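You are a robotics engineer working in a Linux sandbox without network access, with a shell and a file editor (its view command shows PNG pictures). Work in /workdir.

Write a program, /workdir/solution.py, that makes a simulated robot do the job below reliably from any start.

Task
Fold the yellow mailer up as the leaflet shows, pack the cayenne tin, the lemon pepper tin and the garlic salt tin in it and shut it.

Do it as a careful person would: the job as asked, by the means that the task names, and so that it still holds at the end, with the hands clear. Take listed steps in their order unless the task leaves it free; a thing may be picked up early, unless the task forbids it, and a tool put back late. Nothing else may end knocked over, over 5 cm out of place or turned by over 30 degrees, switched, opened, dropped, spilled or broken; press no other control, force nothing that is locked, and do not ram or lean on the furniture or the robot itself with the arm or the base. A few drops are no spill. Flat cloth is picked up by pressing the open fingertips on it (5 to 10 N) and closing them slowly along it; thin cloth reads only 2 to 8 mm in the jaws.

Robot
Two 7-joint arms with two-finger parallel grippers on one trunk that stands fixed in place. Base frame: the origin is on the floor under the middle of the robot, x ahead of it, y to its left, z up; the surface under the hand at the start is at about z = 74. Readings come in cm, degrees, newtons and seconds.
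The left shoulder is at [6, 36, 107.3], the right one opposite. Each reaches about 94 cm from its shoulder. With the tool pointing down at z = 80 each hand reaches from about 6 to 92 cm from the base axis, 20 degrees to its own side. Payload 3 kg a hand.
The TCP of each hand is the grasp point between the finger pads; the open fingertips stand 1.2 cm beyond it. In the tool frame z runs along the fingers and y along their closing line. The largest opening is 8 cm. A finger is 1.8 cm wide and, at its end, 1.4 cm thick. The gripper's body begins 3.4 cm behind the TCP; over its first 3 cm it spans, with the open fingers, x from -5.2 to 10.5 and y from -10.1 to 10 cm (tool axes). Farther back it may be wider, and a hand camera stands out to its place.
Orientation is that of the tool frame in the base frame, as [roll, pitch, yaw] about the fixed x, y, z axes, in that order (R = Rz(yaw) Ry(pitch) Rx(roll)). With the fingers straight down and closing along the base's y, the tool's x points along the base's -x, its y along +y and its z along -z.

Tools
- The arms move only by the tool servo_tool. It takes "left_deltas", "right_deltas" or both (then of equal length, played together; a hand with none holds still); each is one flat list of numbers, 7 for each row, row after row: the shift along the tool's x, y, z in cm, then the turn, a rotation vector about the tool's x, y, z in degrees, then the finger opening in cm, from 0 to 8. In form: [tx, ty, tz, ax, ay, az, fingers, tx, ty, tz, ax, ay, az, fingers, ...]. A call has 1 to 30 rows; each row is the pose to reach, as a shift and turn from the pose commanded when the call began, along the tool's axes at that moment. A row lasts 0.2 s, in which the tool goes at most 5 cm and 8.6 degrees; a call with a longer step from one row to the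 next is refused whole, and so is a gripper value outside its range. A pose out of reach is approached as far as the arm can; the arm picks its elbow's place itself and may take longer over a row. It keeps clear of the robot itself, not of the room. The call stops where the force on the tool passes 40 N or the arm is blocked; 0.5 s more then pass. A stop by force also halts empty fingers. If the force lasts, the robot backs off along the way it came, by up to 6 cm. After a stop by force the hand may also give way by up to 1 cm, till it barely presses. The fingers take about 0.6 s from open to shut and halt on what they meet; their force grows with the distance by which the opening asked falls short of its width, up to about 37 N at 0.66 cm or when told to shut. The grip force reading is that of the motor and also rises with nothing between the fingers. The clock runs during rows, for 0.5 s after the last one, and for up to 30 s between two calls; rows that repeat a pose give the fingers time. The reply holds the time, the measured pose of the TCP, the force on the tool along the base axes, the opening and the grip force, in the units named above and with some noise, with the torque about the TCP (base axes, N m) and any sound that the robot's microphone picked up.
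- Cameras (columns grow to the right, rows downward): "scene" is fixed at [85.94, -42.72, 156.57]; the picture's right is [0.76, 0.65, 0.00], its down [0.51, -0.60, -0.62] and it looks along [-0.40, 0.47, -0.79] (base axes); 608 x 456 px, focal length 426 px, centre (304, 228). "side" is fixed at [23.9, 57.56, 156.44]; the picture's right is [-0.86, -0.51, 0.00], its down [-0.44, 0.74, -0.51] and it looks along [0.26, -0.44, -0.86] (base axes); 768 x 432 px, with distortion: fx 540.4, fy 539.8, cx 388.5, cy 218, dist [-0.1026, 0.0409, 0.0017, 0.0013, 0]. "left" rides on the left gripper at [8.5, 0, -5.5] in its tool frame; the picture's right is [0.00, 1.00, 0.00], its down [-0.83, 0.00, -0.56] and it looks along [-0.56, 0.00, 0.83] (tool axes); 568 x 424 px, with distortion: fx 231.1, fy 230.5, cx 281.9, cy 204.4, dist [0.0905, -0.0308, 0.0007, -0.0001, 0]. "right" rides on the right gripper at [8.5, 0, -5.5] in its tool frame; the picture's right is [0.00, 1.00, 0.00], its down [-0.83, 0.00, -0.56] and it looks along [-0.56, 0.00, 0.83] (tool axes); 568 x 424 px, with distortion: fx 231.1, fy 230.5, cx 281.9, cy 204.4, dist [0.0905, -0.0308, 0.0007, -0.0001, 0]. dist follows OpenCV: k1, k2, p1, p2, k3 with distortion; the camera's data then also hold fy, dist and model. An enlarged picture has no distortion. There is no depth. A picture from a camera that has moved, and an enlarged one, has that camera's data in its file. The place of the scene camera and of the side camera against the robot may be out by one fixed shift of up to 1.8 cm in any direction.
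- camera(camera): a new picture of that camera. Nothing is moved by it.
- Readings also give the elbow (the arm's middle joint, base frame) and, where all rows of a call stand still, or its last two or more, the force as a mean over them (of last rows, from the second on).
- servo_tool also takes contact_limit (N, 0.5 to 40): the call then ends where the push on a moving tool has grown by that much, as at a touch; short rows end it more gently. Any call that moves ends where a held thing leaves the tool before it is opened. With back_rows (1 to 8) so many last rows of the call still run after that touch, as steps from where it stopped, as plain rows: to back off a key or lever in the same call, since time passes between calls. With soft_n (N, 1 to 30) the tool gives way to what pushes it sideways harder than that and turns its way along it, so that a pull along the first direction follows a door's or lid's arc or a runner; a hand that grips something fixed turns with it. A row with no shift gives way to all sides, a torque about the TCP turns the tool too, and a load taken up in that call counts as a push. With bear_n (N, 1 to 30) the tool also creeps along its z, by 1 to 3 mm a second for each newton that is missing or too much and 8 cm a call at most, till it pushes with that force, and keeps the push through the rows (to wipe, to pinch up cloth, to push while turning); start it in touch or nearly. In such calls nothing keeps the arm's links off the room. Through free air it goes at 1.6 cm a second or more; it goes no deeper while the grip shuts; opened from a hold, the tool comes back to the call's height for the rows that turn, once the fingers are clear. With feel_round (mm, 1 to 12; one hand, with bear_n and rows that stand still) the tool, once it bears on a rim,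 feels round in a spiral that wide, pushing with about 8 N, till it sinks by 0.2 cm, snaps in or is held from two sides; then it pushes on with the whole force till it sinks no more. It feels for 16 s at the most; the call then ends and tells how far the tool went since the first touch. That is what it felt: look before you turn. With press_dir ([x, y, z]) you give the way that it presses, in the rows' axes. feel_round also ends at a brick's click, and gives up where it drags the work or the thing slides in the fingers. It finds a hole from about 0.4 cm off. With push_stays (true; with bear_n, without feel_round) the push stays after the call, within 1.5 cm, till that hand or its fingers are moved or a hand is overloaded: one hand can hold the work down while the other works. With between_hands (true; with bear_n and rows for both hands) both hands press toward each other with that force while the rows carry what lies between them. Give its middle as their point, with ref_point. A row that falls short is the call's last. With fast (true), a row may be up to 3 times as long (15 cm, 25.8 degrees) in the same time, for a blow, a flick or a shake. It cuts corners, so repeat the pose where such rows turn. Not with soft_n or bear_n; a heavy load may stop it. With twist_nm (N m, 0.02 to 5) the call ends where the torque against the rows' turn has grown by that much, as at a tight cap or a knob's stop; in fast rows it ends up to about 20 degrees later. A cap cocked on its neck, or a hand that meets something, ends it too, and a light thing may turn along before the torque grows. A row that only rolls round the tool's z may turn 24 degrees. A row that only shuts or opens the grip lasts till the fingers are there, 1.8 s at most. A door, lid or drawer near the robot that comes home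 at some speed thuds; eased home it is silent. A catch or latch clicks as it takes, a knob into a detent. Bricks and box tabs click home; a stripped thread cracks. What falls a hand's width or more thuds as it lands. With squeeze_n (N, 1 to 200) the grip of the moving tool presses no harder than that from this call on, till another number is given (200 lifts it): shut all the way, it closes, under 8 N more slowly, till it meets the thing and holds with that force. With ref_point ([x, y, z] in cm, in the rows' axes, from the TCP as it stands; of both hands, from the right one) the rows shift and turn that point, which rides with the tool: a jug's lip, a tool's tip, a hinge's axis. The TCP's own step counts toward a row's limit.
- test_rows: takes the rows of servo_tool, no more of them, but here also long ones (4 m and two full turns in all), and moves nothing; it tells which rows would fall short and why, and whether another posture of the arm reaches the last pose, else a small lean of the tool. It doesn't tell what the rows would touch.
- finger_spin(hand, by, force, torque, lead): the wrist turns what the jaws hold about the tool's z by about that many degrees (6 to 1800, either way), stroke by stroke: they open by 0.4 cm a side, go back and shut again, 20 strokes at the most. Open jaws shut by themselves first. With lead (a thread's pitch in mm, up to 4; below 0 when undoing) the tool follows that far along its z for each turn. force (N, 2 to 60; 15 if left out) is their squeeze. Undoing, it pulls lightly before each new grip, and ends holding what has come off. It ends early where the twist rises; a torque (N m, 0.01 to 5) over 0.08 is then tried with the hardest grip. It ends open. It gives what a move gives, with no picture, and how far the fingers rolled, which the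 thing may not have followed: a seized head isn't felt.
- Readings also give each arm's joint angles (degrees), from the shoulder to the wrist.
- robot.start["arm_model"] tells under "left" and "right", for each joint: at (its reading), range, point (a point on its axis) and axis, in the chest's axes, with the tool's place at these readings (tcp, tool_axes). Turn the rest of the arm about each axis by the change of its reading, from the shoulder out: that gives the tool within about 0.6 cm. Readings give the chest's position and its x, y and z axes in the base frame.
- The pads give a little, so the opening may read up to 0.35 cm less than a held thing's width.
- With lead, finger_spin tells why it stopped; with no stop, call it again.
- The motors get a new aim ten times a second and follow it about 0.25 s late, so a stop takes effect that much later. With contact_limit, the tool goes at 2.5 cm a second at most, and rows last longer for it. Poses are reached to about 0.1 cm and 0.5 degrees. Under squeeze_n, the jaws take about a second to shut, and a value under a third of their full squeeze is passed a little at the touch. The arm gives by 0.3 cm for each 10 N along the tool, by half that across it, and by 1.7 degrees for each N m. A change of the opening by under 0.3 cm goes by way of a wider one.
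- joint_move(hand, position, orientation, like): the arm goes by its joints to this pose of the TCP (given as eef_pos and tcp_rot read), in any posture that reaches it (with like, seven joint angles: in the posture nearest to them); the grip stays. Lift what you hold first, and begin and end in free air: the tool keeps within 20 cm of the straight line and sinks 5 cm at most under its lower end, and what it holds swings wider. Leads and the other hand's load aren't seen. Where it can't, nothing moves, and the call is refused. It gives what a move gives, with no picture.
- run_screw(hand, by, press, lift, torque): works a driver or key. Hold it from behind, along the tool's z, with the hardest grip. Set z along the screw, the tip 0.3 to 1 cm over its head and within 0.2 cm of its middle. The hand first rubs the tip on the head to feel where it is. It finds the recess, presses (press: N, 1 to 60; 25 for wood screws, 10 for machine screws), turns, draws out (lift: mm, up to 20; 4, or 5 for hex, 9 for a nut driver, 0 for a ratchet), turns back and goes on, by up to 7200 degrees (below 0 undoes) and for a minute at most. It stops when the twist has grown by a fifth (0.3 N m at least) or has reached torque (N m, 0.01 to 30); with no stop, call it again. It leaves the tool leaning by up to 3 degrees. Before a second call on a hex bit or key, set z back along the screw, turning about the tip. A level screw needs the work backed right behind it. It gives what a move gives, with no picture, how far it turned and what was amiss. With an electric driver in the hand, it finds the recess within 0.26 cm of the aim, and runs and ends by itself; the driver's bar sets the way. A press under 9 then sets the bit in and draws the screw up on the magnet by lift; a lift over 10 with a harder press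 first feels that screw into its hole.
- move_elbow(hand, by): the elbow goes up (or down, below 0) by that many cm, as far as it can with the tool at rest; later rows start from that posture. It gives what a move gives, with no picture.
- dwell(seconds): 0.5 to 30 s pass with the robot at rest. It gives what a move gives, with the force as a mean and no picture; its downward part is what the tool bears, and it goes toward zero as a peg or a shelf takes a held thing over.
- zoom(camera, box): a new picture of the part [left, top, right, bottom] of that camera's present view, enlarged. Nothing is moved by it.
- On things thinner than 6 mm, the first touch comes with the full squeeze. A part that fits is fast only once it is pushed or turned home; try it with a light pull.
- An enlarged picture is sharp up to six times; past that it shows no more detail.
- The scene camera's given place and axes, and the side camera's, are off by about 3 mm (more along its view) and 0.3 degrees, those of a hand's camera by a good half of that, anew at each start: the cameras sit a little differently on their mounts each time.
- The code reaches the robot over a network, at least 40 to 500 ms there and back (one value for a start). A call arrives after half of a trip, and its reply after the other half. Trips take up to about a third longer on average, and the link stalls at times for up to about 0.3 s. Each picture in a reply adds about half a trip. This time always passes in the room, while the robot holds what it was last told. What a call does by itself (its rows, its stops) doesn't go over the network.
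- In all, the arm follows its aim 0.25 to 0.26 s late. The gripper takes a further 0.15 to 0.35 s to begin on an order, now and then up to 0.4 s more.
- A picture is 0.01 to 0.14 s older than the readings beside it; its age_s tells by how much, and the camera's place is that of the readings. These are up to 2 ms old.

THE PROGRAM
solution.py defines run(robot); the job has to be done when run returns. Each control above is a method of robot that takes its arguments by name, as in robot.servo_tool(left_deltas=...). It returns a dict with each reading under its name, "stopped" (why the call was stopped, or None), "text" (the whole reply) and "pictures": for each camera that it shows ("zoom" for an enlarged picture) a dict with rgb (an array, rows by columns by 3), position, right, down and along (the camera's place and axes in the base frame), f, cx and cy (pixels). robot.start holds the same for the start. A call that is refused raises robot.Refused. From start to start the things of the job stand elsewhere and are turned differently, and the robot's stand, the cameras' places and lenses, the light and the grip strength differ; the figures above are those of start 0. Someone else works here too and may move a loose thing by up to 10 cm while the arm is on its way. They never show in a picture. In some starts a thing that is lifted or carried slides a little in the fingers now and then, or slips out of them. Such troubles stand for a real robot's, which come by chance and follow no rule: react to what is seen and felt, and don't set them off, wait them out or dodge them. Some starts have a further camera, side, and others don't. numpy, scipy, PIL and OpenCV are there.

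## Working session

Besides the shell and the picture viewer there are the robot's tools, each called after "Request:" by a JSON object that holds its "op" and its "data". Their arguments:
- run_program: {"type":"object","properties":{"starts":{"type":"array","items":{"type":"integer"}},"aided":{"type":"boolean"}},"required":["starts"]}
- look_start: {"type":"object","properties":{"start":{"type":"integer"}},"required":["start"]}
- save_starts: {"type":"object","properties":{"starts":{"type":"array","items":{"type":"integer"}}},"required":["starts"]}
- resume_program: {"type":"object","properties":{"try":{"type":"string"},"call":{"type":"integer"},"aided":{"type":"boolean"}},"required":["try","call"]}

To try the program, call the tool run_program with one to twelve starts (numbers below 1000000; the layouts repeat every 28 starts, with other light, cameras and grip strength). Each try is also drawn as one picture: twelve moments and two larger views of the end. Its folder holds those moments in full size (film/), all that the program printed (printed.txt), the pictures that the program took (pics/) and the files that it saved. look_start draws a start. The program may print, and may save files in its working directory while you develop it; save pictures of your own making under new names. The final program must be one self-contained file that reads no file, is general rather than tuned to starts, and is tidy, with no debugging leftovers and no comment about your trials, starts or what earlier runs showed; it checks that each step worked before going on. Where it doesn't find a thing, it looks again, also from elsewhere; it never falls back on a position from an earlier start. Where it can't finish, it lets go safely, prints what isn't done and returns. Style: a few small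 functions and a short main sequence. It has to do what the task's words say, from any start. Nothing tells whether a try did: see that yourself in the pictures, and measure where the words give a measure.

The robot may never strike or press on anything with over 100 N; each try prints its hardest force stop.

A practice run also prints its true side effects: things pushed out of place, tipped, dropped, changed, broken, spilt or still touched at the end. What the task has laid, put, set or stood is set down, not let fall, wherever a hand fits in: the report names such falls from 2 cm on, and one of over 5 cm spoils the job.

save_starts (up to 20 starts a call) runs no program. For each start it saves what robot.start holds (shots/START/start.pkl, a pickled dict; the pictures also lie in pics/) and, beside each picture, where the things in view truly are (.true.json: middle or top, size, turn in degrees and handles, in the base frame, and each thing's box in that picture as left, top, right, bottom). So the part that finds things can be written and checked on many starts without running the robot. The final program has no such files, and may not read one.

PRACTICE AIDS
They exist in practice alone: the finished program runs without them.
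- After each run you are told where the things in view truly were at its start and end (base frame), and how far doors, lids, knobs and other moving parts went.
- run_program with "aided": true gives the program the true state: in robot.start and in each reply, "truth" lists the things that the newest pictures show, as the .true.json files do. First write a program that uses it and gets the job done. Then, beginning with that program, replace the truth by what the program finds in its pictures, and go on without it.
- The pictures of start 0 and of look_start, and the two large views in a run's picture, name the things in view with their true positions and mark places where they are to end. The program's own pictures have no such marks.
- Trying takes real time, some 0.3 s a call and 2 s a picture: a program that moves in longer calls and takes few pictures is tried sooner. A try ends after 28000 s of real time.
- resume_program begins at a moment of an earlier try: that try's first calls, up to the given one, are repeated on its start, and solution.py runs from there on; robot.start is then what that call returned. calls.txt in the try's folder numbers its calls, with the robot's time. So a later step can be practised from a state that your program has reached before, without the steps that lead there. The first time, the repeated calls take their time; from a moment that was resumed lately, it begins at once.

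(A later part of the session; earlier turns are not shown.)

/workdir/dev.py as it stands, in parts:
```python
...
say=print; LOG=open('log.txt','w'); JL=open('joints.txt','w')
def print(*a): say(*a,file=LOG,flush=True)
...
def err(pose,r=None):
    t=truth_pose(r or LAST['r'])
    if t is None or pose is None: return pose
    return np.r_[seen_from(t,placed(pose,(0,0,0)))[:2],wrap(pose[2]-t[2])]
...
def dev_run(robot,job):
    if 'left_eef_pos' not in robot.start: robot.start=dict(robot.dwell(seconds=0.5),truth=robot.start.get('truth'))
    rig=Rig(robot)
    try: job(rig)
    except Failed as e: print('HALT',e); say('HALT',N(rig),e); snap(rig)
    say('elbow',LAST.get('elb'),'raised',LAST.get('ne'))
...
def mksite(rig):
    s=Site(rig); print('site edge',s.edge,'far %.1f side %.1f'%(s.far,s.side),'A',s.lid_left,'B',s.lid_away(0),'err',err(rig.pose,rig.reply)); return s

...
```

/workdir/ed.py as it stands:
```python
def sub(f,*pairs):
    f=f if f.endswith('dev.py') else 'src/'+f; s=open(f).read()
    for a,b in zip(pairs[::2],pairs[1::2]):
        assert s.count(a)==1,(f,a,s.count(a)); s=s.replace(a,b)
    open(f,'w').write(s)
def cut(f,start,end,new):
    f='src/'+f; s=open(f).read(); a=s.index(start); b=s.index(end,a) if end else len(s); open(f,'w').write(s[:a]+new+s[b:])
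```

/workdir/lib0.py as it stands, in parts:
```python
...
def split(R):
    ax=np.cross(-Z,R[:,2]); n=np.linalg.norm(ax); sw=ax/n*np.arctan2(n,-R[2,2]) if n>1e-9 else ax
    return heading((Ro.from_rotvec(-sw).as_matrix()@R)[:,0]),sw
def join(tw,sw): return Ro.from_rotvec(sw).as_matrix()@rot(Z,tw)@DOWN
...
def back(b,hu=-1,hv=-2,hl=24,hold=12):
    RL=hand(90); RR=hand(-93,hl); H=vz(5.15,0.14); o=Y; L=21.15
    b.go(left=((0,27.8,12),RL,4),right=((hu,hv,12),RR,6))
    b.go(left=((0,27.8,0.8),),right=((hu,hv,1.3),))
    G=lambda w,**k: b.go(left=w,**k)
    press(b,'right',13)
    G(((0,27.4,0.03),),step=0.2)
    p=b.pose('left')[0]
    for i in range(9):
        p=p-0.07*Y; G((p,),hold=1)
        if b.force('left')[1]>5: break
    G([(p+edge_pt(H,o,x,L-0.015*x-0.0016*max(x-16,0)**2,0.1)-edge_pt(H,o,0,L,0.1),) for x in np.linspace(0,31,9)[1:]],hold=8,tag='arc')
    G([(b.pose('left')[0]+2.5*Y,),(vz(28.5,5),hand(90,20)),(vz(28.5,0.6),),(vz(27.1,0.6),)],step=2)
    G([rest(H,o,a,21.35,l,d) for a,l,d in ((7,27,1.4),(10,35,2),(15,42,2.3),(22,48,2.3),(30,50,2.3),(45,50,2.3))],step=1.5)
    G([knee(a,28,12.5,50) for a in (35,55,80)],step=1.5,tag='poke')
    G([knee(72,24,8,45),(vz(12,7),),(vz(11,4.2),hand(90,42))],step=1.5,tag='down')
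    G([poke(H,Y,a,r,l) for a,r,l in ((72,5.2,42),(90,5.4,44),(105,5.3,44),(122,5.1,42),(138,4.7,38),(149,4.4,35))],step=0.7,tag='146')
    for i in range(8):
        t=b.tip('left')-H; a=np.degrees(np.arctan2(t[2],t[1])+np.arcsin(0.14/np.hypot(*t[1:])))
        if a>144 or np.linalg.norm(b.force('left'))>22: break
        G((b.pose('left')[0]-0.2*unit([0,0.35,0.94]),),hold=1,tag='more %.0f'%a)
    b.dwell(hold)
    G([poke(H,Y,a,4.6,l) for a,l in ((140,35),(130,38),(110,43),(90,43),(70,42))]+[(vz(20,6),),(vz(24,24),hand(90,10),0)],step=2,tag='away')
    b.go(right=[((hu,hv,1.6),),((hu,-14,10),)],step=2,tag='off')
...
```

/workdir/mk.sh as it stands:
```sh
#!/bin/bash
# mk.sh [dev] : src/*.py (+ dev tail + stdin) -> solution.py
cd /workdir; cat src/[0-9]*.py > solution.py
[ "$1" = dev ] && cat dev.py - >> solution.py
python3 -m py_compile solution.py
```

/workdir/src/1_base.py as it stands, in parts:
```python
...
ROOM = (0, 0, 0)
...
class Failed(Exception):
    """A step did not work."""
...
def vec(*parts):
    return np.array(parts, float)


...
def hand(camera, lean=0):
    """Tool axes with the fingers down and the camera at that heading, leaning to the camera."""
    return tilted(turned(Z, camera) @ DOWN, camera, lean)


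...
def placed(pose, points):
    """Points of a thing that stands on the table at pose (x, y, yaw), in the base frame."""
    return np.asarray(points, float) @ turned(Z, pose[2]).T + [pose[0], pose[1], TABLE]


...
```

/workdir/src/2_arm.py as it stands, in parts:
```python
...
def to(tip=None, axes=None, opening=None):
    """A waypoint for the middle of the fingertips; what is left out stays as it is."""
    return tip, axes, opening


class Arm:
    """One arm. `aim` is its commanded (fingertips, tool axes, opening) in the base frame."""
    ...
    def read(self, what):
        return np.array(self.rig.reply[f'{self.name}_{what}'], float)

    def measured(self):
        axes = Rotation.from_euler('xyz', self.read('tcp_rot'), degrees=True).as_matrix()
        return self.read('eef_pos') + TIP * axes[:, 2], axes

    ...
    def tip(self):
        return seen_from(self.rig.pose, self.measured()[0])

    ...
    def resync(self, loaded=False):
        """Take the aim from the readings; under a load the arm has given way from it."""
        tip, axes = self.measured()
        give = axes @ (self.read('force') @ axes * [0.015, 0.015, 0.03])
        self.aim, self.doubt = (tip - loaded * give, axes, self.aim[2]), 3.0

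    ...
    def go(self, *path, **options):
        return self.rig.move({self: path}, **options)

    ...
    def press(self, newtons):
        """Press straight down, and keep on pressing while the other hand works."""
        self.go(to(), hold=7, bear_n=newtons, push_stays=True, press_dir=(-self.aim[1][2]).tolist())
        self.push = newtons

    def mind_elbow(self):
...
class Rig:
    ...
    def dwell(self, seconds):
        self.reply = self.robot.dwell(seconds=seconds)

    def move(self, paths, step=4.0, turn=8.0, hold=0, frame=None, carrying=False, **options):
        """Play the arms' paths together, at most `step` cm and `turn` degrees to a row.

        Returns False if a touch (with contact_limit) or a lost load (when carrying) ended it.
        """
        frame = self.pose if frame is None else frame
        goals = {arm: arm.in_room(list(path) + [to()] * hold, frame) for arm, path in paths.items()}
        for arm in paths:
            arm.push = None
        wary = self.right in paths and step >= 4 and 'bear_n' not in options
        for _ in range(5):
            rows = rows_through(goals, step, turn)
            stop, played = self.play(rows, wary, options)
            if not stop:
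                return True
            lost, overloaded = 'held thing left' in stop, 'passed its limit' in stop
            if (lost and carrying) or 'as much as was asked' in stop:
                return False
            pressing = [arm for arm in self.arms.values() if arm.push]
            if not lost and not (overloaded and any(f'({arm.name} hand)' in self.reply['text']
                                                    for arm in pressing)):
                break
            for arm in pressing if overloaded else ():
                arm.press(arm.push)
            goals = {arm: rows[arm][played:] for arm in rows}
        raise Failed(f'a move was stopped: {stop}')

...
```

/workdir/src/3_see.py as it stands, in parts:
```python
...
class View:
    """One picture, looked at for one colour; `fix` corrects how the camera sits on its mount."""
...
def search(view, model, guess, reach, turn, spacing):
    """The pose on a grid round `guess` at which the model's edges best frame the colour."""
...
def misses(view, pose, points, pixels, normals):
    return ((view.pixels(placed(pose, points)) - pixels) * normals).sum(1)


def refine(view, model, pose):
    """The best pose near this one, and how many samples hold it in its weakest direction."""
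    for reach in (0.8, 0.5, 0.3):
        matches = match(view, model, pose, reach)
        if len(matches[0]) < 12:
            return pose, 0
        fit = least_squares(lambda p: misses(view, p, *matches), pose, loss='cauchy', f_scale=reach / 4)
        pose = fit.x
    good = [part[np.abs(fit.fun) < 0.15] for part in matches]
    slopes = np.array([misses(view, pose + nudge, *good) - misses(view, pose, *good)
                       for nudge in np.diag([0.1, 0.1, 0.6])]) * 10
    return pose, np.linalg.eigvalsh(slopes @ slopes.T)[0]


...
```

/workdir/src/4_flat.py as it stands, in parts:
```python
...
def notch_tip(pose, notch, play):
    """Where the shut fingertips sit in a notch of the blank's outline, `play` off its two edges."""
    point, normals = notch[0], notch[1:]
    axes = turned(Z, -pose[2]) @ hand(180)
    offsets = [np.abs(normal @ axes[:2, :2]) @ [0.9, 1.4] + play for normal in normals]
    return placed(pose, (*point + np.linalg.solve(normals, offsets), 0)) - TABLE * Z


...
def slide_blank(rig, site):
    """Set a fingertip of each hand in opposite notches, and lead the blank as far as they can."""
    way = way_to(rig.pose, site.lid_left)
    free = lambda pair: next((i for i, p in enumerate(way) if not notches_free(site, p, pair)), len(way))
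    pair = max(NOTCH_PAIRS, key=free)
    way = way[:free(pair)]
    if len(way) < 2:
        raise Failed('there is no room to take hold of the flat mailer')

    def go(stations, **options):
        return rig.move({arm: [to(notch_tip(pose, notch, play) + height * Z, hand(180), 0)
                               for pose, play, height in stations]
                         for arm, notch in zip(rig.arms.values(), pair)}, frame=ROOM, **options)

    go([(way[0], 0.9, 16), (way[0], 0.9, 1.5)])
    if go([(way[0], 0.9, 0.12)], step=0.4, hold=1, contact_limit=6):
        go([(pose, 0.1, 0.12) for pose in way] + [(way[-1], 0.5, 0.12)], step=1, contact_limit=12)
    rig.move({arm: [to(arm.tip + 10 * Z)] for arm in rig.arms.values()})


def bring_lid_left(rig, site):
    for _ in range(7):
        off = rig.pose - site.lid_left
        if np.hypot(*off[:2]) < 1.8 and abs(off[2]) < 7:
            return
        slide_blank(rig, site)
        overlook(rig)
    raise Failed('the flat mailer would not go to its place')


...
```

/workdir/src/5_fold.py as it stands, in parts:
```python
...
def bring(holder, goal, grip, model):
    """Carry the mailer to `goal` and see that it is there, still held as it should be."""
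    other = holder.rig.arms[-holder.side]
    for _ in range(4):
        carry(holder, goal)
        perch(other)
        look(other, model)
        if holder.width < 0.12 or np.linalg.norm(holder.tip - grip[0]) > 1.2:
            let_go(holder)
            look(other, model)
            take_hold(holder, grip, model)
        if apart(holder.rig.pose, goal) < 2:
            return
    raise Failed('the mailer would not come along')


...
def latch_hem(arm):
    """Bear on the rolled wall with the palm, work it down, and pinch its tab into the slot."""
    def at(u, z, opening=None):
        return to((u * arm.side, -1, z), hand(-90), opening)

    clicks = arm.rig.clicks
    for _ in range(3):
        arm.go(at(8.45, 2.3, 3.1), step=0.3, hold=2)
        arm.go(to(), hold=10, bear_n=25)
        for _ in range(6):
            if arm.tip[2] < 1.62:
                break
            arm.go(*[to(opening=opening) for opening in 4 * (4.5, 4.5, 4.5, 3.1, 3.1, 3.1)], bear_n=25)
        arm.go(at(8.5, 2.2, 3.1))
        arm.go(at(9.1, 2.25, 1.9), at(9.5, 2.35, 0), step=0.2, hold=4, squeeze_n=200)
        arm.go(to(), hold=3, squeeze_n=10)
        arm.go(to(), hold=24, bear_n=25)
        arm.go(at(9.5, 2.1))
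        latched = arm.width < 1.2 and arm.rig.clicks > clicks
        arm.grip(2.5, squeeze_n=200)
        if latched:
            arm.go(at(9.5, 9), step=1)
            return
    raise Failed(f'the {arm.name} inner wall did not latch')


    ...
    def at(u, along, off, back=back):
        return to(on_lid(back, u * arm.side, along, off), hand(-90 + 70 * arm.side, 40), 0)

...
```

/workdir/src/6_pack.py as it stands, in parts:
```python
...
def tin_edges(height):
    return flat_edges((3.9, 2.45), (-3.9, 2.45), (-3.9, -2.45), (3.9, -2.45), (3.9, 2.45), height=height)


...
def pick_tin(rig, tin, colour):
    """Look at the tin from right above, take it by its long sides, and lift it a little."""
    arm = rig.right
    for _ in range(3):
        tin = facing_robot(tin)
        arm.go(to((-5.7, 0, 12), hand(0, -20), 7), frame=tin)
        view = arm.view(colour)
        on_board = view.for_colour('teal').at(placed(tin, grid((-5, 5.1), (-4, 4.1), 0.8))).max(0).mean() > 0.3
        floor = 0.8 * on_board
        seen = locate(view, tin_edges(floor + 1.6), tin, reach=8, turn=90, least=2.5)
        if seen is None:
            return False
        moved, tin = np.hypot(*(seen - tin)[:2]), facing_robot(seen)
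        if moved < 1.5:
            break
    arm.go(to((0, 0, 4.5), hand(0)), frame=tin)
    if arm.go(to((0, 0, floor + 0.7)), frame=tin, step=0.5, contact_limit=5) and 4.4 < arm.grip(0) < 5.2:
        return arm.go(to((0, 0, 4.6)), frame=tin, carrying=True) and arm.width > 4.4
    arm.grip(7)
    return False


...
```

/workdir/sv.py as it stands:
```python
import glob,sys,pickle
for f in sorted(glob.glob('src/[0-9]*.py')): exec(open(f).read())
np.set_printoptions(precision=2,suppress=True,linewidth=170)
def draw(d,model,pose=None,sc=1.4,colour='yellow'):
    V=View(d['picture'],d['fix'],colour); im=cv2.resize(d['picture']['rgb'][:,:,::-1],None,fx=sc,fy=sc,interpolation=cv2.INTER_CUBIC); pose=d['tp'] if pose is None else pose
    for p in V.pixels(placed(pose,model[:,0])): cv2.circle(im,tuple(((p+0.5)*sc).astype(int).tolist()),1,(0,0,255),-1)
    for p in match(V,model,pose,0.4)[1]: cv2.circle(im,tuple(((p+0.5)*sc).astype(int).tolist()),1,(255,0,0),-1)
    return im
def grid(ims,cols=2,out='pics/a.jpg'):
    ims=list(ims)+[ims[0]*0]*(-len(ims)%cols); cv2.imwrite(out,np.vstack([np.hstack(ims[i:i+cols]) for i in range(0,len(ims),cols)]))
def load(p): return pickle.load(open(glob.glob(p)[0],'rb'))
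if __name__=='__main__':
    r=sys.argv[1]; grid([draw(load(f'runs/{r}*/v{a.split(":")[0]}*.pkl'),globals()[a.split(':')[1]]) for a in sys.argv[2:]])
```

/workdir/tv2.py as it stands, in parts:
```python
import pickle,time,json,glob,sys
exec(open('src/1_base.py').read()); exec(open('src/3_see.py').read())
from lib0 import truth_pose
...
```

View /workdir/pics/a.jpg

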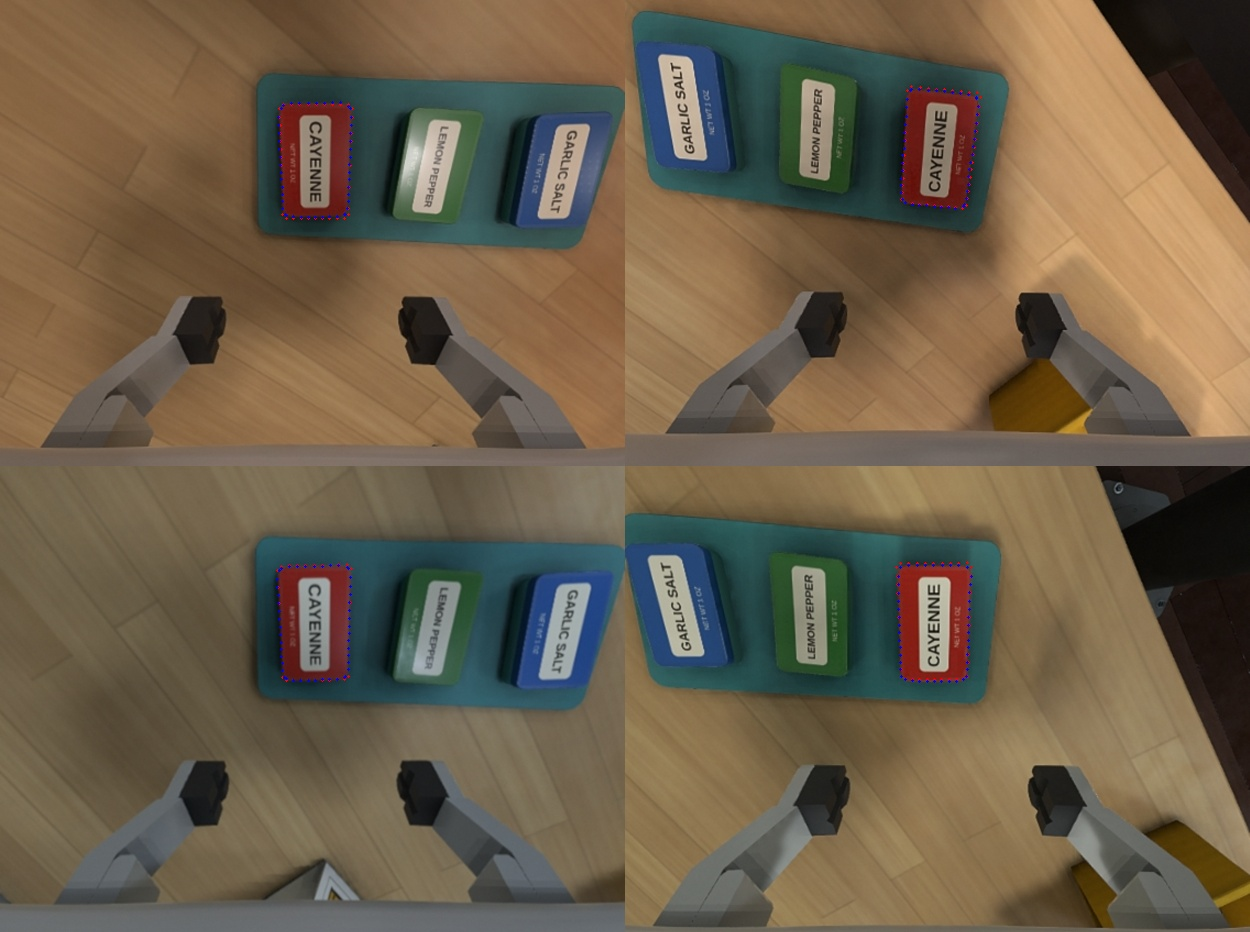

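```bash
cd /workdir; python3 - <<'E'
from ed import *
sub('3_see.py','''    slopes = np.array([misses(view, pose + nudge, *good) - misses(view, pose, *good)
                       for nudge in np.diag([0.1, 0.1, 0.6])]) * 10
''','''    radius = min(np.hypot(*model[:, 0, :2].T).mean(), 10)
    slopes = np.array([misses(view, pose + nudge, *good) - misses(view, pose, *good)
                       for nudge in np.diag([0.1, 0.1, 6 / radius])]) * 10
''')
sub('6_pack.py','least=2.5','least=4')
cut('2_arm.py',"            lost, overloaded = 'held","            goals = {arm: rows",'''            lost, overloaded = 'held thing left' in stop, 'passed its limit' in stop
            holders = [arm for arm in self.arms.values() if arm.push and overloaded]
            jolted = any(f'({arm.name} hand)' in self.reply['text'] for arm in holders)
            for arm in holders:
                arm.press(arm.push)
            feeling = 'bear_n' in options or 'contact_limit' in options
            if 'as much as was asked' in stop or lost and carrying or feeling and (lost or overloaded):
                return False
            if not lost and not jolted:
                break
''')
sub('2_arm.py','''        self.go(to(), hold=7, bear_n=newtons, push_stays=True, press_dir=(-self.aim[1][2]).tolist())
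        self.push = newtons
''','''        for _ in range(4):
            if self.go(to(), hold=7, bear_n=newtons, push_stays=True, press_dir=(-self.aim[1][2]).tolist()):
                self.push = newtons
                return
        raise Failed(f'the {self.name} hand could not hold the mailer down')
''',"Returns False if a touch (with contact_limit) or a lost load (when carrying) ended it.","Returns False if a touch or jolt ended a move by feel, or if a carried thing was lost.")
cut('4_flat.py','    def go(stations','    rig.move({arm: [to(arm.tip','''    def go(stations, **options):
        done = rig.move({arm: [to(notch_tip(pose, notch, play) + height * Z, hand(180), 0)
                               for pose, play, height in stations]
                         for arm, notch in zip(rig.arms.values(), pair)}, frame=ROOM, **options)
        for arm in rig.arms.values():
            arm.resync()
        return done

    go([(way[0], 0.9, 16), (way[0], 0.9, 1.5)])
    if all(go([(way[0], 0.9, height)], step=0.3, hold=1, contact_limit=6) for height in (0.5, 0.15)):
        stations = [(pose, 0.25, 0.15) for pose in way] + [(way[-1], 0.5, 0.15)]
        all(go(stations[i:i + 3], step=1, contact_limit=12) for i in range(0, len(stations), 3))
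''')
sub('4_flat.py','range(7)','range(9)')
sub('5_fold.py','range(6):\n            if arm.tip[2] < 1.62','range(9):\n            if arm.tip[2] < 1.62')
E
./mk.sh dev <<'E'
def job(rig):
    VERB.add('slide_blank'); site=mksite(rig); bring_lid_left(rig,site); say('OK',rig.pose,err(rig.pose))
def run(robot): dev_run(robot,job)
E
cat > tt.py <<'E'
exec(open('sv.py').read().split("if __name__")[0])
for s in (30,33,35,48):
  for f in (sorted(glob.glob(f'runs/089_start{s}/v*pick*'))[0],):
    d=load(f)
    for nm,c in (('cayenne','red'),('lemon pepper','green'),('garlic salt','blue')):
        t=[x for x in d['truth'] if x['name']==nm+' tin']
        if not t: continue
        t=t[0]; tp=vec(*t['centre'][:2],t['yaw']); V=View(d['picture'],d['fix'],c,d['hidden']); p,f_=refine(V,tin_edges(2.4),tp); print(s,c,p-tp,round(f_,1))
  d=load(sorted(glob.glob(f'runs/089_start{s}/v*spot*'))[0])
  for nm,c in (('cayenne','red'),('lemon pepper','green'),('garlic salt','blue')):
        t=[x for x in d['truth'] if x['name']==nm+' tin'][0]; tp=vec(*t['centre'][:2],t['yaw']); V=View(d['picture'],d['fix'],c,d['hidden'])
        x,y=np.meshgrid(np.arange(30,88,.5),np.arange(-50,42,.5)); P=np.stack([x,y,0*x+2],-1); sh=cv2.blur(np.maximum(V.at(placed(ROOM,P)),0),(13,13)); q=P.reshape(-1,3)[sh.argmax()]; far=np.hypot(x-tp[0],y-tp[1])>9
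        print('   spot',c,round(float(sh.max()),2),round(float(sh[far].max()),2),search(V,tin_edges(2),vec(*q[:2],0),2.5,90,.5)-tp)
E
python3 tt.py
```

```text
30 red [-0.03 -0.08  0.51] 15.3
30 green [ 0.04 -0.13 -0.06] 12.7
30 blue [ 0.35 -0.46  0.28] 12.9
   spot red 0.4 0.0 [-0.2 -0.2  0. ]
   spot green 0.42 0.0 [ 0.   0.2 -1. ]
   spot blue 0.33 0.0 [ 0.2 -0.4  1. ]
33 red [ 0.13  0.01 -0.22] 11.5
33 green [ 0.05  0.11 -0.27] 15.9
33 blue [-0.2   0.42  0.11] 12.6
   spot red 0.28 0.0 [  0.5   0.1 185. ]
   spot green 0.4 0.0 [  0.3   0.3 180. ]
   spot blue 0.35 0.0 [  0.1   0.  178. ]
35 red [ 0.03  0.02 -0.04] 13.9
35 green [0.02 0.01 0.03] 10.9
35 blue [ 0.03 -0.09  0.43] 16.6
   spot red 0.29 0.0 [ 0.2 -0.1 -1. ]
   spot green 0.38 0.0 [-0.2 -0.1 -2. ]
   spot blue 0.46 0.0 [ 0.  -0.2  0. ]
48 red [ 0.06  0.11 -0.57] 17.2
48 green [ 0.    0.12 -0.31] 19.0
48 blue [0.02 0.08 0.74] 12.5
   spot red 0.37 0.0 [ -0.2   0.  180. ]
   spot green 0.44 0.0 [ -0.1  -0.1 179. ]
   spot blue 0.35 0.0 [  0.   -0.2 179. ]
```

Request:
{"op": "run_program", "data": {"starts": [36,28,40,41,50], "aided": true}}

```text
start 36: the program ran to its end; ended at 35 s after 17 calls; force stops 0; side effects: none; picture: runs/090_start36/film.png
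truly, at the start (base frame, cm): yellow mailer middle [47.9, 16.0, 74.2], turned -79.0 degrees; cayenne tin middle [47.6, -27.7, 75.6], turned 11.0 degrees; yellow mailer inside top [48.3, 16.1, 74.3], turned -79.0 degrees; lemon pepper tin middle [46.5, -19.2, 75.7], turned 6.0 degrees; garlic salt tin middle [45.3, -10.8, 75.7], turned 12.0 degrees; small teal board middle [46.5, -19.2, 74.4], turned 8.0 degrees; yellow mailer lid middle [63.7, 19.1, 74.2], turned to -0.0 degrees (shut 90.0, open 0.0); yellow mailer left lid wing middle [61.6, 29.7, 74.2], turned to 0.0 degrees (shut 90.0, open 0.0); yellow mailer tuck flap middle [71.1, 20.5, 74.2], turned to 0.0 degrees (shut 90.0, open 0.0); yellow mailer back wall middle [55.9, 17.6, 74.2], turned to -0.0 degrees (shut 90.0, open 0.0); yellow mailer left back ear middle [53.5, 29.1, 74.2], turned to 0.0 degrees (shut 90.0, open 0.0); yellow mailer right inner wall middle [51.6, -2.9, 74.1], turned to -0.0 degrees (shut 90.0, open 0.0); yellow mailer leaflet middle [89.5, 22.3, 87.3], turned -81.0 degrees; yellow mailer right lid wing middle [65.8, 8.4, 74.2], turned to 0.0 degrees (shut 90.0, open 0.0); yellow mailer right back ear middle [58.0, 6.0, 74.2], turned to -0.0 degrees (shut 90.0, open 0.0); yellow mailer right wall top middle [51.0, 0.2, 74.2], turned to -0.0 degrees (shut 90.0, open 0.0)
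truly, at the end (base frame, cm): yellow mailer middle [50.1, 22.0, 74.2], turned -20.0 degrees; cayenne tin middle [47.6, -27.6, 75.6], turned 11.0 degrees; yellow mailer inside top [50.2, 22.4, 74.3], turned -20.0 degrees; lemon pepper tin middle [46.4, -19.2, 75.6], turned 6.0 degrees; garlic salt tin middle [45.1, -10.8, 75.6], turned 12.0 degrees; small teal board middle [46.4, -19.2, 74.4], turned 8.0 degrees; yellow mailer left outer wall middle [38.1, 26.4, 74.2], turned to -0.0 degrees (shut 90.0, open 0.0); yellow mailer left front ear middle [36.3, 18.5, 74.2], turned to 0.0 degrees (shut 90.0, open 0.0); yellow mailer left wall top middle [35.0, 27.5, 74.2], turned to 0.2 degrees (shut 90.0, open 0.0); yellow mailer front wall middle [47.4, 14.5, 74.2], turned to 0.1 degrees (shut 90.0, open 0.0); yellow mailer left back ear middle [41.8, 33.5, 74.2], turned to 0.1 degrees (shut 90.0, open 0.0); yellow mailer left inner wall middle [32.0, 28.6, 74.2], turned to 0.1 degrees (shut 90.0, open 0.0); yellow mailer back wall middle [52.9, 29.7, 74.2], turned to -0.0 degrees (shut 90.0, open 0.0); yellow mailer left lid wing middle [45.3, 40.8, 74.2], turned to 0.2 degrees (shut 90.0, open 0.0); yellow mailer right front ear middle [58.4, 10.6, 74.2], turned to 0.1 degrees (shut 90.0, open 0.0); yellow mailer lid middle [55.5, 37.1, 74.2], turned to 0.0 degrees (shut 90.0, open 0.0)
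truly, parts that move: yellow mailer lid turns from 90 (shut) to 0 (open) degrees: -0 at the start, -0 to -0 on the way, 0 at the end; yellow mailer left lid wing turns from 90 (shut) to 0 (open) degrees: 0 at the start, 0 to 0.2 on the way, 0.2 at the end; yellow mailer tuck flap turns from 90 (shut) to 0 (open) degrees: 0 at the start, 0 to 0 on the way, 0 at the end; yellow mailer back wall turns from 90 (shut) to 0 (open) degrees: -0 at the start, -0 to -0 on the way, -0 at the end; yellow mailer left back ear turns from 90 (shut) to 0 (open) degrees: 0 at the start, 0 to 0.1 on the way, 0.1 at the end; yellow mailer right inner wall turns from 90 (shut) to 0 (open) degrees: -0 at the start, -0 to -0 on the way, -0 at the end; yellow mailer right lid wing turns from 90 (shut) to 0 (open) degrees: 0 at the start, 0 to 0 on the way, 0 at the end; yellow mailer right back ear turns from 90 (shut) to 0 (open) degrees: -0 at the start, -0 to -0 on the way, 0 at the end
OK [ 50.28  22.15 -19.77] [0.16 0.18 0.18]
elbow (-35.74, 'overlook') raised None

start 28: the program ran to its end; ended at 64 s after 31 calls; force stops 0; side effects: none; picture: runs/090_start28/film.png
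truly, at the start (base frame, cm): yellow mailer middle [40.9, 18.7, 74.1], turned -118.0 degrees; cayenne tin middle [62.7, -19.7, 75.6], turned 156.0 degrees; yellow mailer inside top [41.3, 18.5, 74.3], turned -118.0 degrees; lemon pepper tin middle [58.8, -27.3, 75.6], turned 151.0 degrees; garlic salt tin middle [54.9, -34.8, 75.6], turned 157.0 degrees; yellow mailer left back ear middle [53.4, 25.4, 74.1], turned to 0.0 degrees (shut 90.0, open 0.0); yellow mailer left lid wing middle [60.2, 20.9, 74.1], turned to 0.0 degrees (shut 90.0, open 0.0); yellow mailer back wall middle [48.1, 15.0, 74.1], turned to -0.0 degrees (shut 90.0, open 0.0); yellow mailer left outer wall middle [46.9, 30.1, 74.1], turned to -0.0 degrees (shut 90.0, open 0.0); yellow mailer lid middle [55.1, 11.3, 74.1], turned to -0.0 degrees (shut 90.0, open 0.0); yellow mailer left wall top middle [48.4, 33.0, 74.1], turned to -0.0 degrees (shut 90.0, open 0.0); yellow mailer left inner wall middle [49.9, 35.8, 74.1], turned to -0.0 degrees (shut 90.0, open 0.0); small teal board middle [58.8, -27.3, 74.4], turned 153.0 degrees; yellow mailer leaflet middle [79.9, 16.9, 87.3], turned -103.0 degrees; yellow mailer tuck flap middle [61.8, 7.7, 74.1], turned to -0.0 degrees (shut 90.0, open 0.0); yellow mailer left front ear middle [39.3, 32.8, 74.1], turned to -0.0 degrees (shut 90.0, open 0.0)
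truly, at the end (base frame, cm): yellow mailer middle [42.2, 22.3, 74.2], turned -21.0 degrees; cayenne tin middle [62.7, -19.7, 75.6], turned 156.0 degrees; yellow mailer inside top [42.4, 22.6, 74.3], turned -21.0 degrees; lemon pepper tin middle [58.8, -27.3, 75.6], turned 151.0 degrees; garlic salt tin middle [54.9, -34.8, 75.6], turned 157.0 degrees; small teal board middle [58.8, -27.3, 74.4], turned 153.0 degrees; yellow mailer front wall middle [39.3, 14.7, 74.2], turned to 0.0 degrees (shut 90.0, open 0.0); yellow mailer back wall middle [45.2, 29.8, 74.2], turned to -0.0 degrees (shut 90.0, open 0.0); yellow mailer left outer wall middle [30.3, 26.9, 74.2], turned to 0.0 degrees (shut 90.0, open 0.0); yellow mailer right outer wall middle [54.2, 17.7, 74.2], turned to -0.0 degrees (shut 90.0, open 0.0); yellow mailer left front ear middle [28.4, 19.1, 74.2], turned to 0.1 degrees (shut 90.0, open 0.0); yellow mailer right front ear middle [50.3, 10.6, 74.2], turned to 0.1 degrees (shut 90.0, open 0.0); yellow mailer left back ear middle [34.1, 33.9, 74.2], turned to 0.1 degrees (shut 90.0, open 0.0); yellow mailer right back ear middle [56.1, 25.5, 74.2], turned to 0.0 degrees (shut 90.0, open 0.0); yellow mailer left wall top middle [27.2, 28.1, 74.2], turned to -0.0 degrees (shut 90.0, open 0.0); yellow mailer right wall top middle [57.2, 16.5, 74.2], turned to 0.2 degrees (shut 90.0, open 0.0)
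truly, parts that move: yellow mailer left back ear turns from 90 (shut) to 0 (open) degrees: 0 at the start, 0 to 0.1 on the way, 0.1 at the end; yellow mailer left lid wing turns from 90 (shut) to 0 (open) degrees: 0 at the start, 0 to 0.3 on the way, 0.3 at the end; yellow mailer back wall turns from 90 (shut) to 0 (open) degrees: -0 at the start, -0 to -0 on the way, -0 at the end; yellow mailer left outer wall turns from 90 (shut) to 0 (open) degrees: -0 at the start, -0 to -0 on the way, 0 at the end; yellow mailer lid turns from 90 (shut) to 0 (open) degrees: -0 at the start, -0 to -0 on the way, -0 at the end; yellow mailer left wall top turns from 90 (shut) to 0 (open) degrees: -0 at the start, -0.1 to -0 on the way, -0 at the end; yellow mailer left inner wall turns from 90 (shut) to 0 (open) degrees: -0 at the start, -0 to 0.1 on the way, 0.1 at the end; yellow mailer tuck flap turns from 90 (shut) to 0 (open) degrees: -0 at the start, -0 to -0 on the way, 0 at the end
OK [ 42.31  22.21 -21.05] [ 0.08 -0.03  0.07]
elbow (-36.04, 'overlook') raised None

start 40: the program ran to its end; ended at 87 s after 47 calls; force stops 2, the hardest at 40 N; side effects: none; picture: runs/090_start40/film.png
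truly, at the start (base frame, cm): yellow mailer middle [50.3, 18.9, 74.1], turned -89.0 degrees; cayenne tin middle [80.7, -22.1, 75.6], turned 90.0 degrees; yellow mailer inside top [50.7, 18.9, 74.3], turned -89.0 degrees; lemon pepper tin middle [72.2, -21.7, 75.6], turned 85.0 degrees; garlic salt tin middle [63.7, -21.2, 75.6], turned 91.0 degrees; yellow mailer front wall middle [42.3, 18.7, 74.1], turned to 0.0 degrees (shut 90.0, open 0.0); yellow mailer left outer wall middle [50.1, 31.7, 74.1], turned to -0.0 degrees (shut 90.0, open 0.0); yellow mailer left front ear middle [42.2, 30.5, 74.1], turned to -0.0 degrees (shut 90.0, open 0.0); yellow mailer back wall middle [58.5, 19.0, 74.1], turned to -0.0 degrees (shut 90.0, open 0.0); yellow mailer left wall top middle [50.1, 35.0, 74.1], turned to -0.0 degrees (shut 90.0, open 0.0); yellow mailer left back ear middle [58.1, 30.8, 74.1], turned to 0.0 degrees (shut 90.0, open 0.0); yellow mailer right front ear middle [42.6, 7.0, 74.1], turned to -0.0 degrees (shut 90.0, open 0.0); yellow mailer right outer wall middle [50.6, 6.1, 74.1], turned to -0.0 degrees (shut 90.0, open 0.0); yellow mailer left inner wall middle [50.0, 38.2, 74.1], turned to -0.0 degrees (shut 90.0, open 0.0); yellow mailer right back ear middle [58.5, 7.3, 74.1], turned to 0.0 degrees (shut 90.0, open 0.0); yellow mailer lid middle [66.4, 19.2, 74.1], turned to -0.0 degrees (shut 90.0, open 0.0)
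truly, at the end (base frame, cm): yellow mailer middle [49.8, 22.0, 74.2], turned -20.0 degrees; cayenne tin middle [80.7, -22.1, 75.6], turned 90.0 degrees; yellow mailer inside top [49.9, 22.3, 74.3], turned -20.0 degrees; lemon pepper tin middle [72.2, -21.7, 75.6], turned 85.0 degrees; garlic salt tin middle [63.7, -21.2, 75.6], turned 91.0 degrees; yellow mailer left outer wall middle [37.8, 26.4, 74.1], turned to -0.3 degrees (shut 90.0, open 0.0); yellow mailer left front ear middle [36.0, 18.5, 74.2], turned to 0.0 degrees (shut 90.0, open 0.0); yellow mailer front wall middle [47.0, 14.4, 74.2], turned to 0.0 degrees (shut 90.0, open 0.0); yellow mailer left wall top middle [34.7, 27.5, 74.1], turned to 0.1 degrees (shut 90.0, open 0.0); yellow mailer left back ear middle [41.5, 33.5, 74.2], turned to 0.2 degrees (shut 90.0, open 0.0); yellow mailer left inner wall middle [31.7, 28.6, 74.1], turned to 0.0 degrees (shut 90.0, open 0.0); yellow mailer back wall middle [52.6, 29.6, 74.2], turned to -0.1 degrees (shut 90.0, open 0.0); small teal board middle [72.2, -21.7, 74.4], turned 87.0 degrees; yellow mailer left lid wing middle [45.1, 40.8, 74.2], turned to 0.0 degrees (shut 90.0, open 0.0); yellow mailer right front ear middle [58.1, 10.4, 74.2], turned to 0.0 degrees (shut 90.0, open 0.0); yellow mailer lid middle [55.3, 37.0, 74.2], turned to 0.0 degrees (shut 90.0, open 0.0)
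truly, parts that move: yellow mailer front wall turns from 90 (shut) to 0 (open) degrees: 0 at the start, 0 to 0 on the way, 0 at the end; yellow mailer left outer wall turns from 90 (shut) to 0 (open) degrees: -0 at the start, -0.4 to -0 on the way, -0.3 at the end; yellow mailer left front ear turns from 90 (shut) to 0 (open) degrees: -0 at the start, -0 to -0 on the way, 0 at the end; yellow mailer back wall turns from 90 (shut) to 0 (open) degrees: -0 at the start, -0.1 to -0 on the way, -0.1 at the end; yellow mailer left wall top turns from 90 (shut) to 0 (open) degrees: -0 at the start, -0 to 0.1 on the way, 0.1 at the end; yellow mailer left back ear turns from 90 (shut) to 0 (open) degrees: 0 at the start, 0 to 0.2 on the way, 0.2 at the end; yellow mailer right front ear turns from 90 (shut) to 0 (open) degrees: -0 at the start, -0 to -0 on the way, 0 at the end; yellow mailer right outer wall turns from 90 (shut) to 0 (open) degrees: -0 at the start, -0 to -0 on the way, 0 at the end
OK [ 49.91  21.81 -19.92] [ 0.15 -0.1   0.24]
elbow (-35.65, 'overlook') raised None

start 41: the program ran to its end; ended at 79 s after 40 calls; force stops 0; side effects: none; picture: runs/090_start41/film.png
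truly, at the start (base frame, cm): yellow mailer middle [61.4, 17.6, 74.1], turned 72.0 degrees; cayenne tin middle [48.3, -11.9, 75.6], turned -169.0 degrees; yellow mailer inside top [61.0, 17.7, 74.3], turned 72.0 degrees; lemon pepper tin middle [49.6, -20.3, 75.6], turned -174.0 degrees; garlic salt tin middle [50.8, -28.7, 75.6], turned -168.0 degrees; yellow mailer back wall middle [53.7, 20.1, 74.1], turned to -0.0 degrees (shut 90.0, open 0.0); small teal board middle [49.6, -20.3, 74.4], turned -172.0 degrees; yellow mailer left back ear middle [50.2, 8.9, 74.1], turned to 0.0 degrees (shut 90.0, open 0.0); yellow mailer front wall middle [69.1, 15.1, 74.1], turned to 0.0 degrees (shut 90.0, open 0.0); yellow mailer left outer wall middle [57.4, 5.4, 74.1], turned to -0.0 degrees (shut 90.0, open 0.0); yellow mailer lid middle [46.1, 22.5, 74.1], turned to -0.0 degrees (shut 90.0, open 0.0); yellow mailer right back ear middle [57.4, 31.2, 74.1], turned to 0.0 degrees (shut 90.0, open 0.0); yellow mailer right outer wall middle [65.3, 29.8, 74.1], turned to -0.0 degrees (shut 90.0, open 0.0); yellow mailer left wall top middle [56.4, 2.3, 74.1], turned to -0.0 degrees (shut 90.0, open 0.0); yellow mailer left front ear middle [65.3, 4.0, 74.1], turned to -0.0 degrees (shut 90.0, open 0.0); yellow mailer left lid wing middle [42.8, 12.2, 74.1], turned to 0.0 degrees (shut 90.0, open 0.0)
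truly, at the end (base frame, cm): yellow mailer middle [49.5, 22.6, 74.2], turned -15.0 degrees; cayenne tin middle [48.3, -11.9, 75.6], turned -169.0 degrees; yellow mailer inside top [49.6, 23.0, 74.3], turned -15.0 degrees; lemon pepper tin middle [49.6, -20.3, 75.6], turned -174.0 degrees; garlic salt tin middle [50.8, -28.7, 75.6], turned -168.0 degrees; small teal board middle [49.6, -20.3, 74.4], turned -172.0 degrees; yellow mailer left outer wall middle [37.1, 26.0, 74.2], turned to -0.0 degrees (shut 90.0, open 0.0); yellow mailer left front ear middle [36.1, 18.0, 74.2], turned to 0.7 degrees (shut 90.0, open 0.0); yellow mailer front wall middle [47.4, 14.8, 74.2], turned to 0.0 degrees (shut 90.0, open 0.0); yellow mailer left wall top middle [34.0, 26.9, 74.2], turned to 0.1 degrees (shut 90.0, open 0.0); yellow mailer left back ear middle [40.2, 33.4, 74.2], turned to 0.0 degrees (shut 90.0, open 0.0); yellow mailer left inner wall middle [30.9, 27.7, 74.2], turned to 0.0 degrees (shut 90.0, open 0.0); yellow mailer back wall middle [51.6, 30.5, 74.2], turned to -0.0 degrees (shut 90.0, open 0.0); yellow mailer left lid wing middle [43.2, 41.0, 74.2], turned to 0.0 degrees (shut 90.0, open 0.0); yellow mailer right front ear middle [58.7, 11.9, 74.2], turned to 1.1 degrees (shut 90.0, open 0.0); yellow mailer lid middle [53.7, 38.1, 74.2], turned to -0.0 degrees (shut 90.0, open 0.0)
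truly, parts that move: yellow mailer back wall turns from 90 (shut) to 0 (open) degrees: -0 at the start, -0.4 to -0 on the way, -0 at the end; yellow mailer left back ear turns from 90 (shut) to 0 (open) degrees: 0 at the start, -0.2 to 0 on the way, 0 at the end; yellow mailer front wall turns from 90 (shut) to 0 (open) degrees: 0 at the start, 0 to 0.5 on the way, 0 at the end; yellow mailer left outer wall turns from 90 (shut) to 0 (open) degrees: -0 at the start, -0 to 0.4 on the way, -0 at the end; yellow mailer lid turns from 90 (shut) to 0 (open) degrees: -0 at the start, -0 to 0.2 on the way, -0 at the end; yellow mailer right back ear turns from 90 (shut) to 0 (open) degrees: 0 at the start, 0 to 1 on the way, 1 at the end; yellow mailer right outer wall turns from 90 (shut) to 0 (open) degrees: -0 at the start, -0 to -0 on the way, 0 at the end; yellow mailer left wall top turns from 90 (shut) to 0 (open) degrees: -0 at the start, -0 to 0.2 on the way, 0.1 at the end
OK [ 49.54  22.57 -15.04] [ 0.08 -0.04  0.27]
elbow (-38.57, 'overlook') raised None

start 50: the program ran to its end; ended at 116 s after 52 calls; force stops 1, the hardest at 40 N; side effects: none; picture: runs/090_start50/film.png
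truly, at the start (base frame, cm): yellow mailer middle [45.4, 24.1, 74.1], turned -136.0 degrees; cayenne tin middle [53.7, -16.4, 75.6], turned -90.0 degrees; yellow mailer inside top [45.6, 23.8, 74.3], turned -136.0 degrees; lemon pepper tin middle [62.2, -16.9, 75.6], turned -95.0 degrees; garlic salt tin middle [70.7, -17.3, 75.6], turned -89.0 degrees; yellow mailer left outer wall middle [54.6, 33.0, 74.1], turned to -0.0 degrees (shut 90.0, open 0.0); yellow mailer left wall top middle [56.9, 35.3, 74.1], turned to -0.0 degrees (shut 90.0, open 0.0); yellow mailer left back ear middle [59.3, 26.6, 74.1], turned to 0.0 degrees (shut 90.0, open 0.0); yellow mailer left front ear middle [48.3, 38.0, 74.1], turned to -0.0 degrees (shut 90.0, open 0.0); yellow mailer left inner wall middle [59.2, 37.5, 74.1], turned to -0.0 degrees (shut 90.0, open 0.0); yellow mailer back wall middle [51.0, 18.3, 74.1], turned to -0.0 degrees (shut 90.0, open 0.0); yellow mailer front wall middle [39.7, 29.9, 74.1], turned to 0.0 degrees (shut 90.0, open 0.0); yellow mailer left lid wing middle [64.3, 20.1, 74.1], turned to 0.0 degrees (shut 90.0, open 0.0); yellow mailer lid middle [56.5, 12.6, 74.1], turned to -0.0 degrees (shut 90.0, open 0.0); yellow mailer right outer wall middle [36.2, 15.2, 74.1], turned to -0.0 degrees (shut 90.0, open 0.0); yellow mailer right back ear middle [42.5, 10.2, 74.1], turned to 0.0 degrees (shut 90.0, open 0.0)
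truly, at the end (base frame, cm): yellow mailer middle [47.7, 22.2, 74.2], turned -21.0 degrees; cayenne tin middle [53.7, -16.4, 75.6], turned -90.0 degrees; yellow mailer inside top [47.8, 22.6, 74.3], turned -21.0 degrees; lemon pepper tin middle [62.2, -16.9, 75.6], turned -95.0 degrees; garlic salt tin middle [70.7, -17.3, 75.6], turned -89.0 degrees; small teal board middle [62.2, -16.9, 74.4], turned -93.0 degrees; yellow mailer left outer wall middle [35.7, 26.8, 74.2], turned to 0.1 degrees (shut 90.0, open 0.0); yellow mailer front wall middle [44.8, 14.7, 74.2], turned to 0.1 degrees (shut 90.0, open 0.0); yellow mailer left front ear middle [33.9, 19.0, 74.2], turned to 0.1 degrees (shut 90.0, open 0.0); yellow mailer left wall top middle [32.6, 27.9, 74.2], turned to -0.0 degrees (shut 90.0, open 0.0); yellow mailer back wall middle [50.6, 29.8, 74.2], turned to -0.0 degrees (shut 90.0, open 0.0); yellow mailer left back ear middle [39.5, 33.8, 74.2], turned to 0.3 degrees (shut 90.0, open 0.0); yellow mailer left inner wall middle [29.7, 29.1, 74.2], turned to -0.0 degrees (shut 90.0, open 0.0); yellow mailer right front ear middle [55.8, 10.6, 74.2], turned to 1.2 degrees (shut 90.0, open 0.0); yellow mailer right outer wall middle [59.6, 17.7, 74.2], turned to -0.0 degrees (shut 90.0, open 0.0); yellow mailer lid middle [53.4, 37.2, 74.2], turned to -0.0 degrees (shut 90.0, open 0.0)
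truly, parts that move: yellow mailer left outer wall turns from 90 (shut) to 0 (open) degrees: -0 at the start, -0 to 0.4 on the way, 0.1 at the end; yellow mailer left wall top turns from 90 (shut) to 0 (open) degrees: -0 at the start, -0 to -0 on the way, -0 at the end; yellow mailer left back ear turns from 90 (shut) to 0 (open) degrees: 0 at the start, 0 to 0.3 on the way, 0.3 at the end; yellow mailer left front ear turns from 90 (shut) to 0 (open) degrees: -0 at the start, -0 to 1.5 on the way, 0.1 at the end; yellow mailer left inner wall turns from 90 (shut) to 0 (open) degrees: -0 at the start, -0 to -0 on the way, -0 at the end; yellow mailer back wall turns from 90 (shut) to 0 (open) degrees: -0 at the start, -0 to 0.1 on the way, -0 at the end; yellow mailer front wall turns from 90 (shut) to 0 (open) degrees: 0 at the start, 0 to 0.1 on the way, 0.1 at the end; yellow mailer left lid wing turns from 90 (shut) to 0 (open) degrees: 0 at the start, 0 to 1.3 on the way, 0 at the end
OK [ 47.5   22.62 -20.92] [-0.32  0.32 -0.04]
elbow (-36.37, 'overlook') raised None
```

```bash
cd /workdir; for s in 40 50 41; do echo == $s; cut -c1-260 runs/090_start$s/log.txt | grep 'slide_blank' | sed 's/(the readings.*//; s/; the commanded.*//; s/slide_blank:[0-9]*//; s/the force on the tool//; s/changed by as much.*/TOUCH/; s/  */ /g; s/\[ */[/g' | awk '{print}' | sed -E 's/([LR])\[[-0-9.]+ [-0-9.]+ /\1[/g'; done
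```

```text
== 40
[5] L[1.48] R[1.99] d[-0.14 -0.05 0.34] M[50.3 18.9 -89.1] 
[11] L[10.13] R[10.09] 
[11] slide_blank t=22 
[17] L[1.52] R[1.59] 
[21] L[10.15] R[9.95] 
[21] slide_blank t=39 
[27] L[1.42] R[1.28] 
[33] L[10.31] R[10.14] 
[33] slide_blank t=63 
[39] L[1.6 ] R[1.51] 
[44] L[10.29] R[9.83] M[49.8 22. -20. ] 
[44] slide_blank t=83 
== 50
[6] L[1.79] R[1.65] M[45.4 24.1 -135.9] 
[14] L[10.21] R[10.23] M[45.4 25.6 -92. ] 
[14] slide_blank t=32 
[20] L[1.23] R[1.2 ] d[0.04 -0.12 -0.25] 
[26] L[9.79] R[9.95] M[45.8 23.3 -58.9] 
[26] slide_blank t=60 
[32] L[1.79] R[1.67] d[-0.11 0.29 0.14] 
[37] L[10.14] R[10.01] 
[37] slide_blank t=85 
[43] L[1.55] R[1.4 ] 
[49] L[9.96] R[10. ] M[47.7 22.2 -20.9] 
[49] slide_blank t=111 
== 41
[6] L[1.31] R[1.4 ] M[61.4 17.6 72. ] 
[12] L[10.17] R[9.89] 
[12] slide_blank t=23 
[18] L[1.51] R[1.66] 
[23] L[10.02] F[3.2 1.5 -1.3] R[10.09] F[-4.1 -2.3 -1. ] 
[23] slide_blank t=45 
[28] L[1.4] R[1.55] M[52.9 20.1 45.5] 
[36] L[10.05] R[10.13] M[49.5 22.6 -15.3] 
[36] slide_blank t=74 
```

```bash
cd /workdir; for s in 40 50 41; do echo == $s; cut -c1-260 runs/090_start$s/log.txt | grep 'genexpr' | sed 's/(the readings.*//; s/; the commanded.*//; s/<genexpr>:[0-9]*//; s/the force on the tool//; s/changed by as much.*/TOUCH/; s/  */ /g; s/\[ */[/g' ; done
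./mk.sh dev <<'E'
def job(rig):
    Arm.settle=lambda a:None
    def e(): return ' '.join('%s %s %.2f'%(a.name[0],a.measured()[0]-a.aim[0],np.degrees(Rotation.from_matrix(a.measured()[1]@a.aim[1].T).magnitude())) for a in rig.arms.values())
    for (l,r,c),step in [(((42,22,37),(44,-24,30),180),4),(((50,35,16),(55,3,16),180),4),(((50,35,1.5),(55,3,1.5),180),4),(((50,35,.5),(55,3,.5),180),.3),(((54,34,.5),(51,3,.5),180),1),(((54,34,12),(51,3,12),180),4),(((54,34,5),(51,3,5),180),2),(((45,40,15),(55,-5,15),-120),4),(((50,35,3),(55,3,3),160),4),(((52,35,3),(53,3,3),160),.5)]:
        rig.move({rig.left:[to(l,hand(c),0)],rig.right:[to(r,hand(c),0)]},frame=ROOM,step=step); a=e(); rig.dwell(.5); say(step,a,'|',e())
def run(robot): dev_run(robot,job)
E
```

```text
== 40
[10] L[-22.85 -2.78 0.2 ] R[12.16 -2.75 0.04] M[47.6 24.1 -66. ] stopped in row 7 (right hand): TOUCH
[20] L[-15.91 6.38 0.15] R[16.73 -6.52 0.05] M[47.6 24.4 -65.2] stopped in row 5 (right hand): passed its limit at 40 N 
[32] L[-14.05 -3.37 0.27] R[20.12 4.56 0.04] g0.98 M[49.1 22.4 -29.3] stopped in row 7 (right hand): passed its limit at 40 N 
== 50
[25] L[-18.8 11.88 0.09] F[-6.2 1.5 -0.9] R[20.06 3.71 0.04] F[5.6 -1.9 2.7] g1.28 M[45.9 23.6 -59. ] stopped in row 8 (right hand): passed its limit at 40 N 
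[36] L[-15.89 16.82 0.02] R[18.56 -1.52 0.35] F[-0.5 0.7 2.4] M[45.9 22.3 -47.1] stopped in row 9 (right hand): TOUCH
== 41
[11] L[17.68 28.1 0.04] R[-12.99 4.08 0.09] M[54.4 23.9 63.1] stopped in row 6 (left hand): TOUCH
[22] L[16.08 16.89 0.03] R[-18.66 -1. 0.13] M[53.3 22.8 44.8] stopped in row 9 (left hand): TOUCH
```

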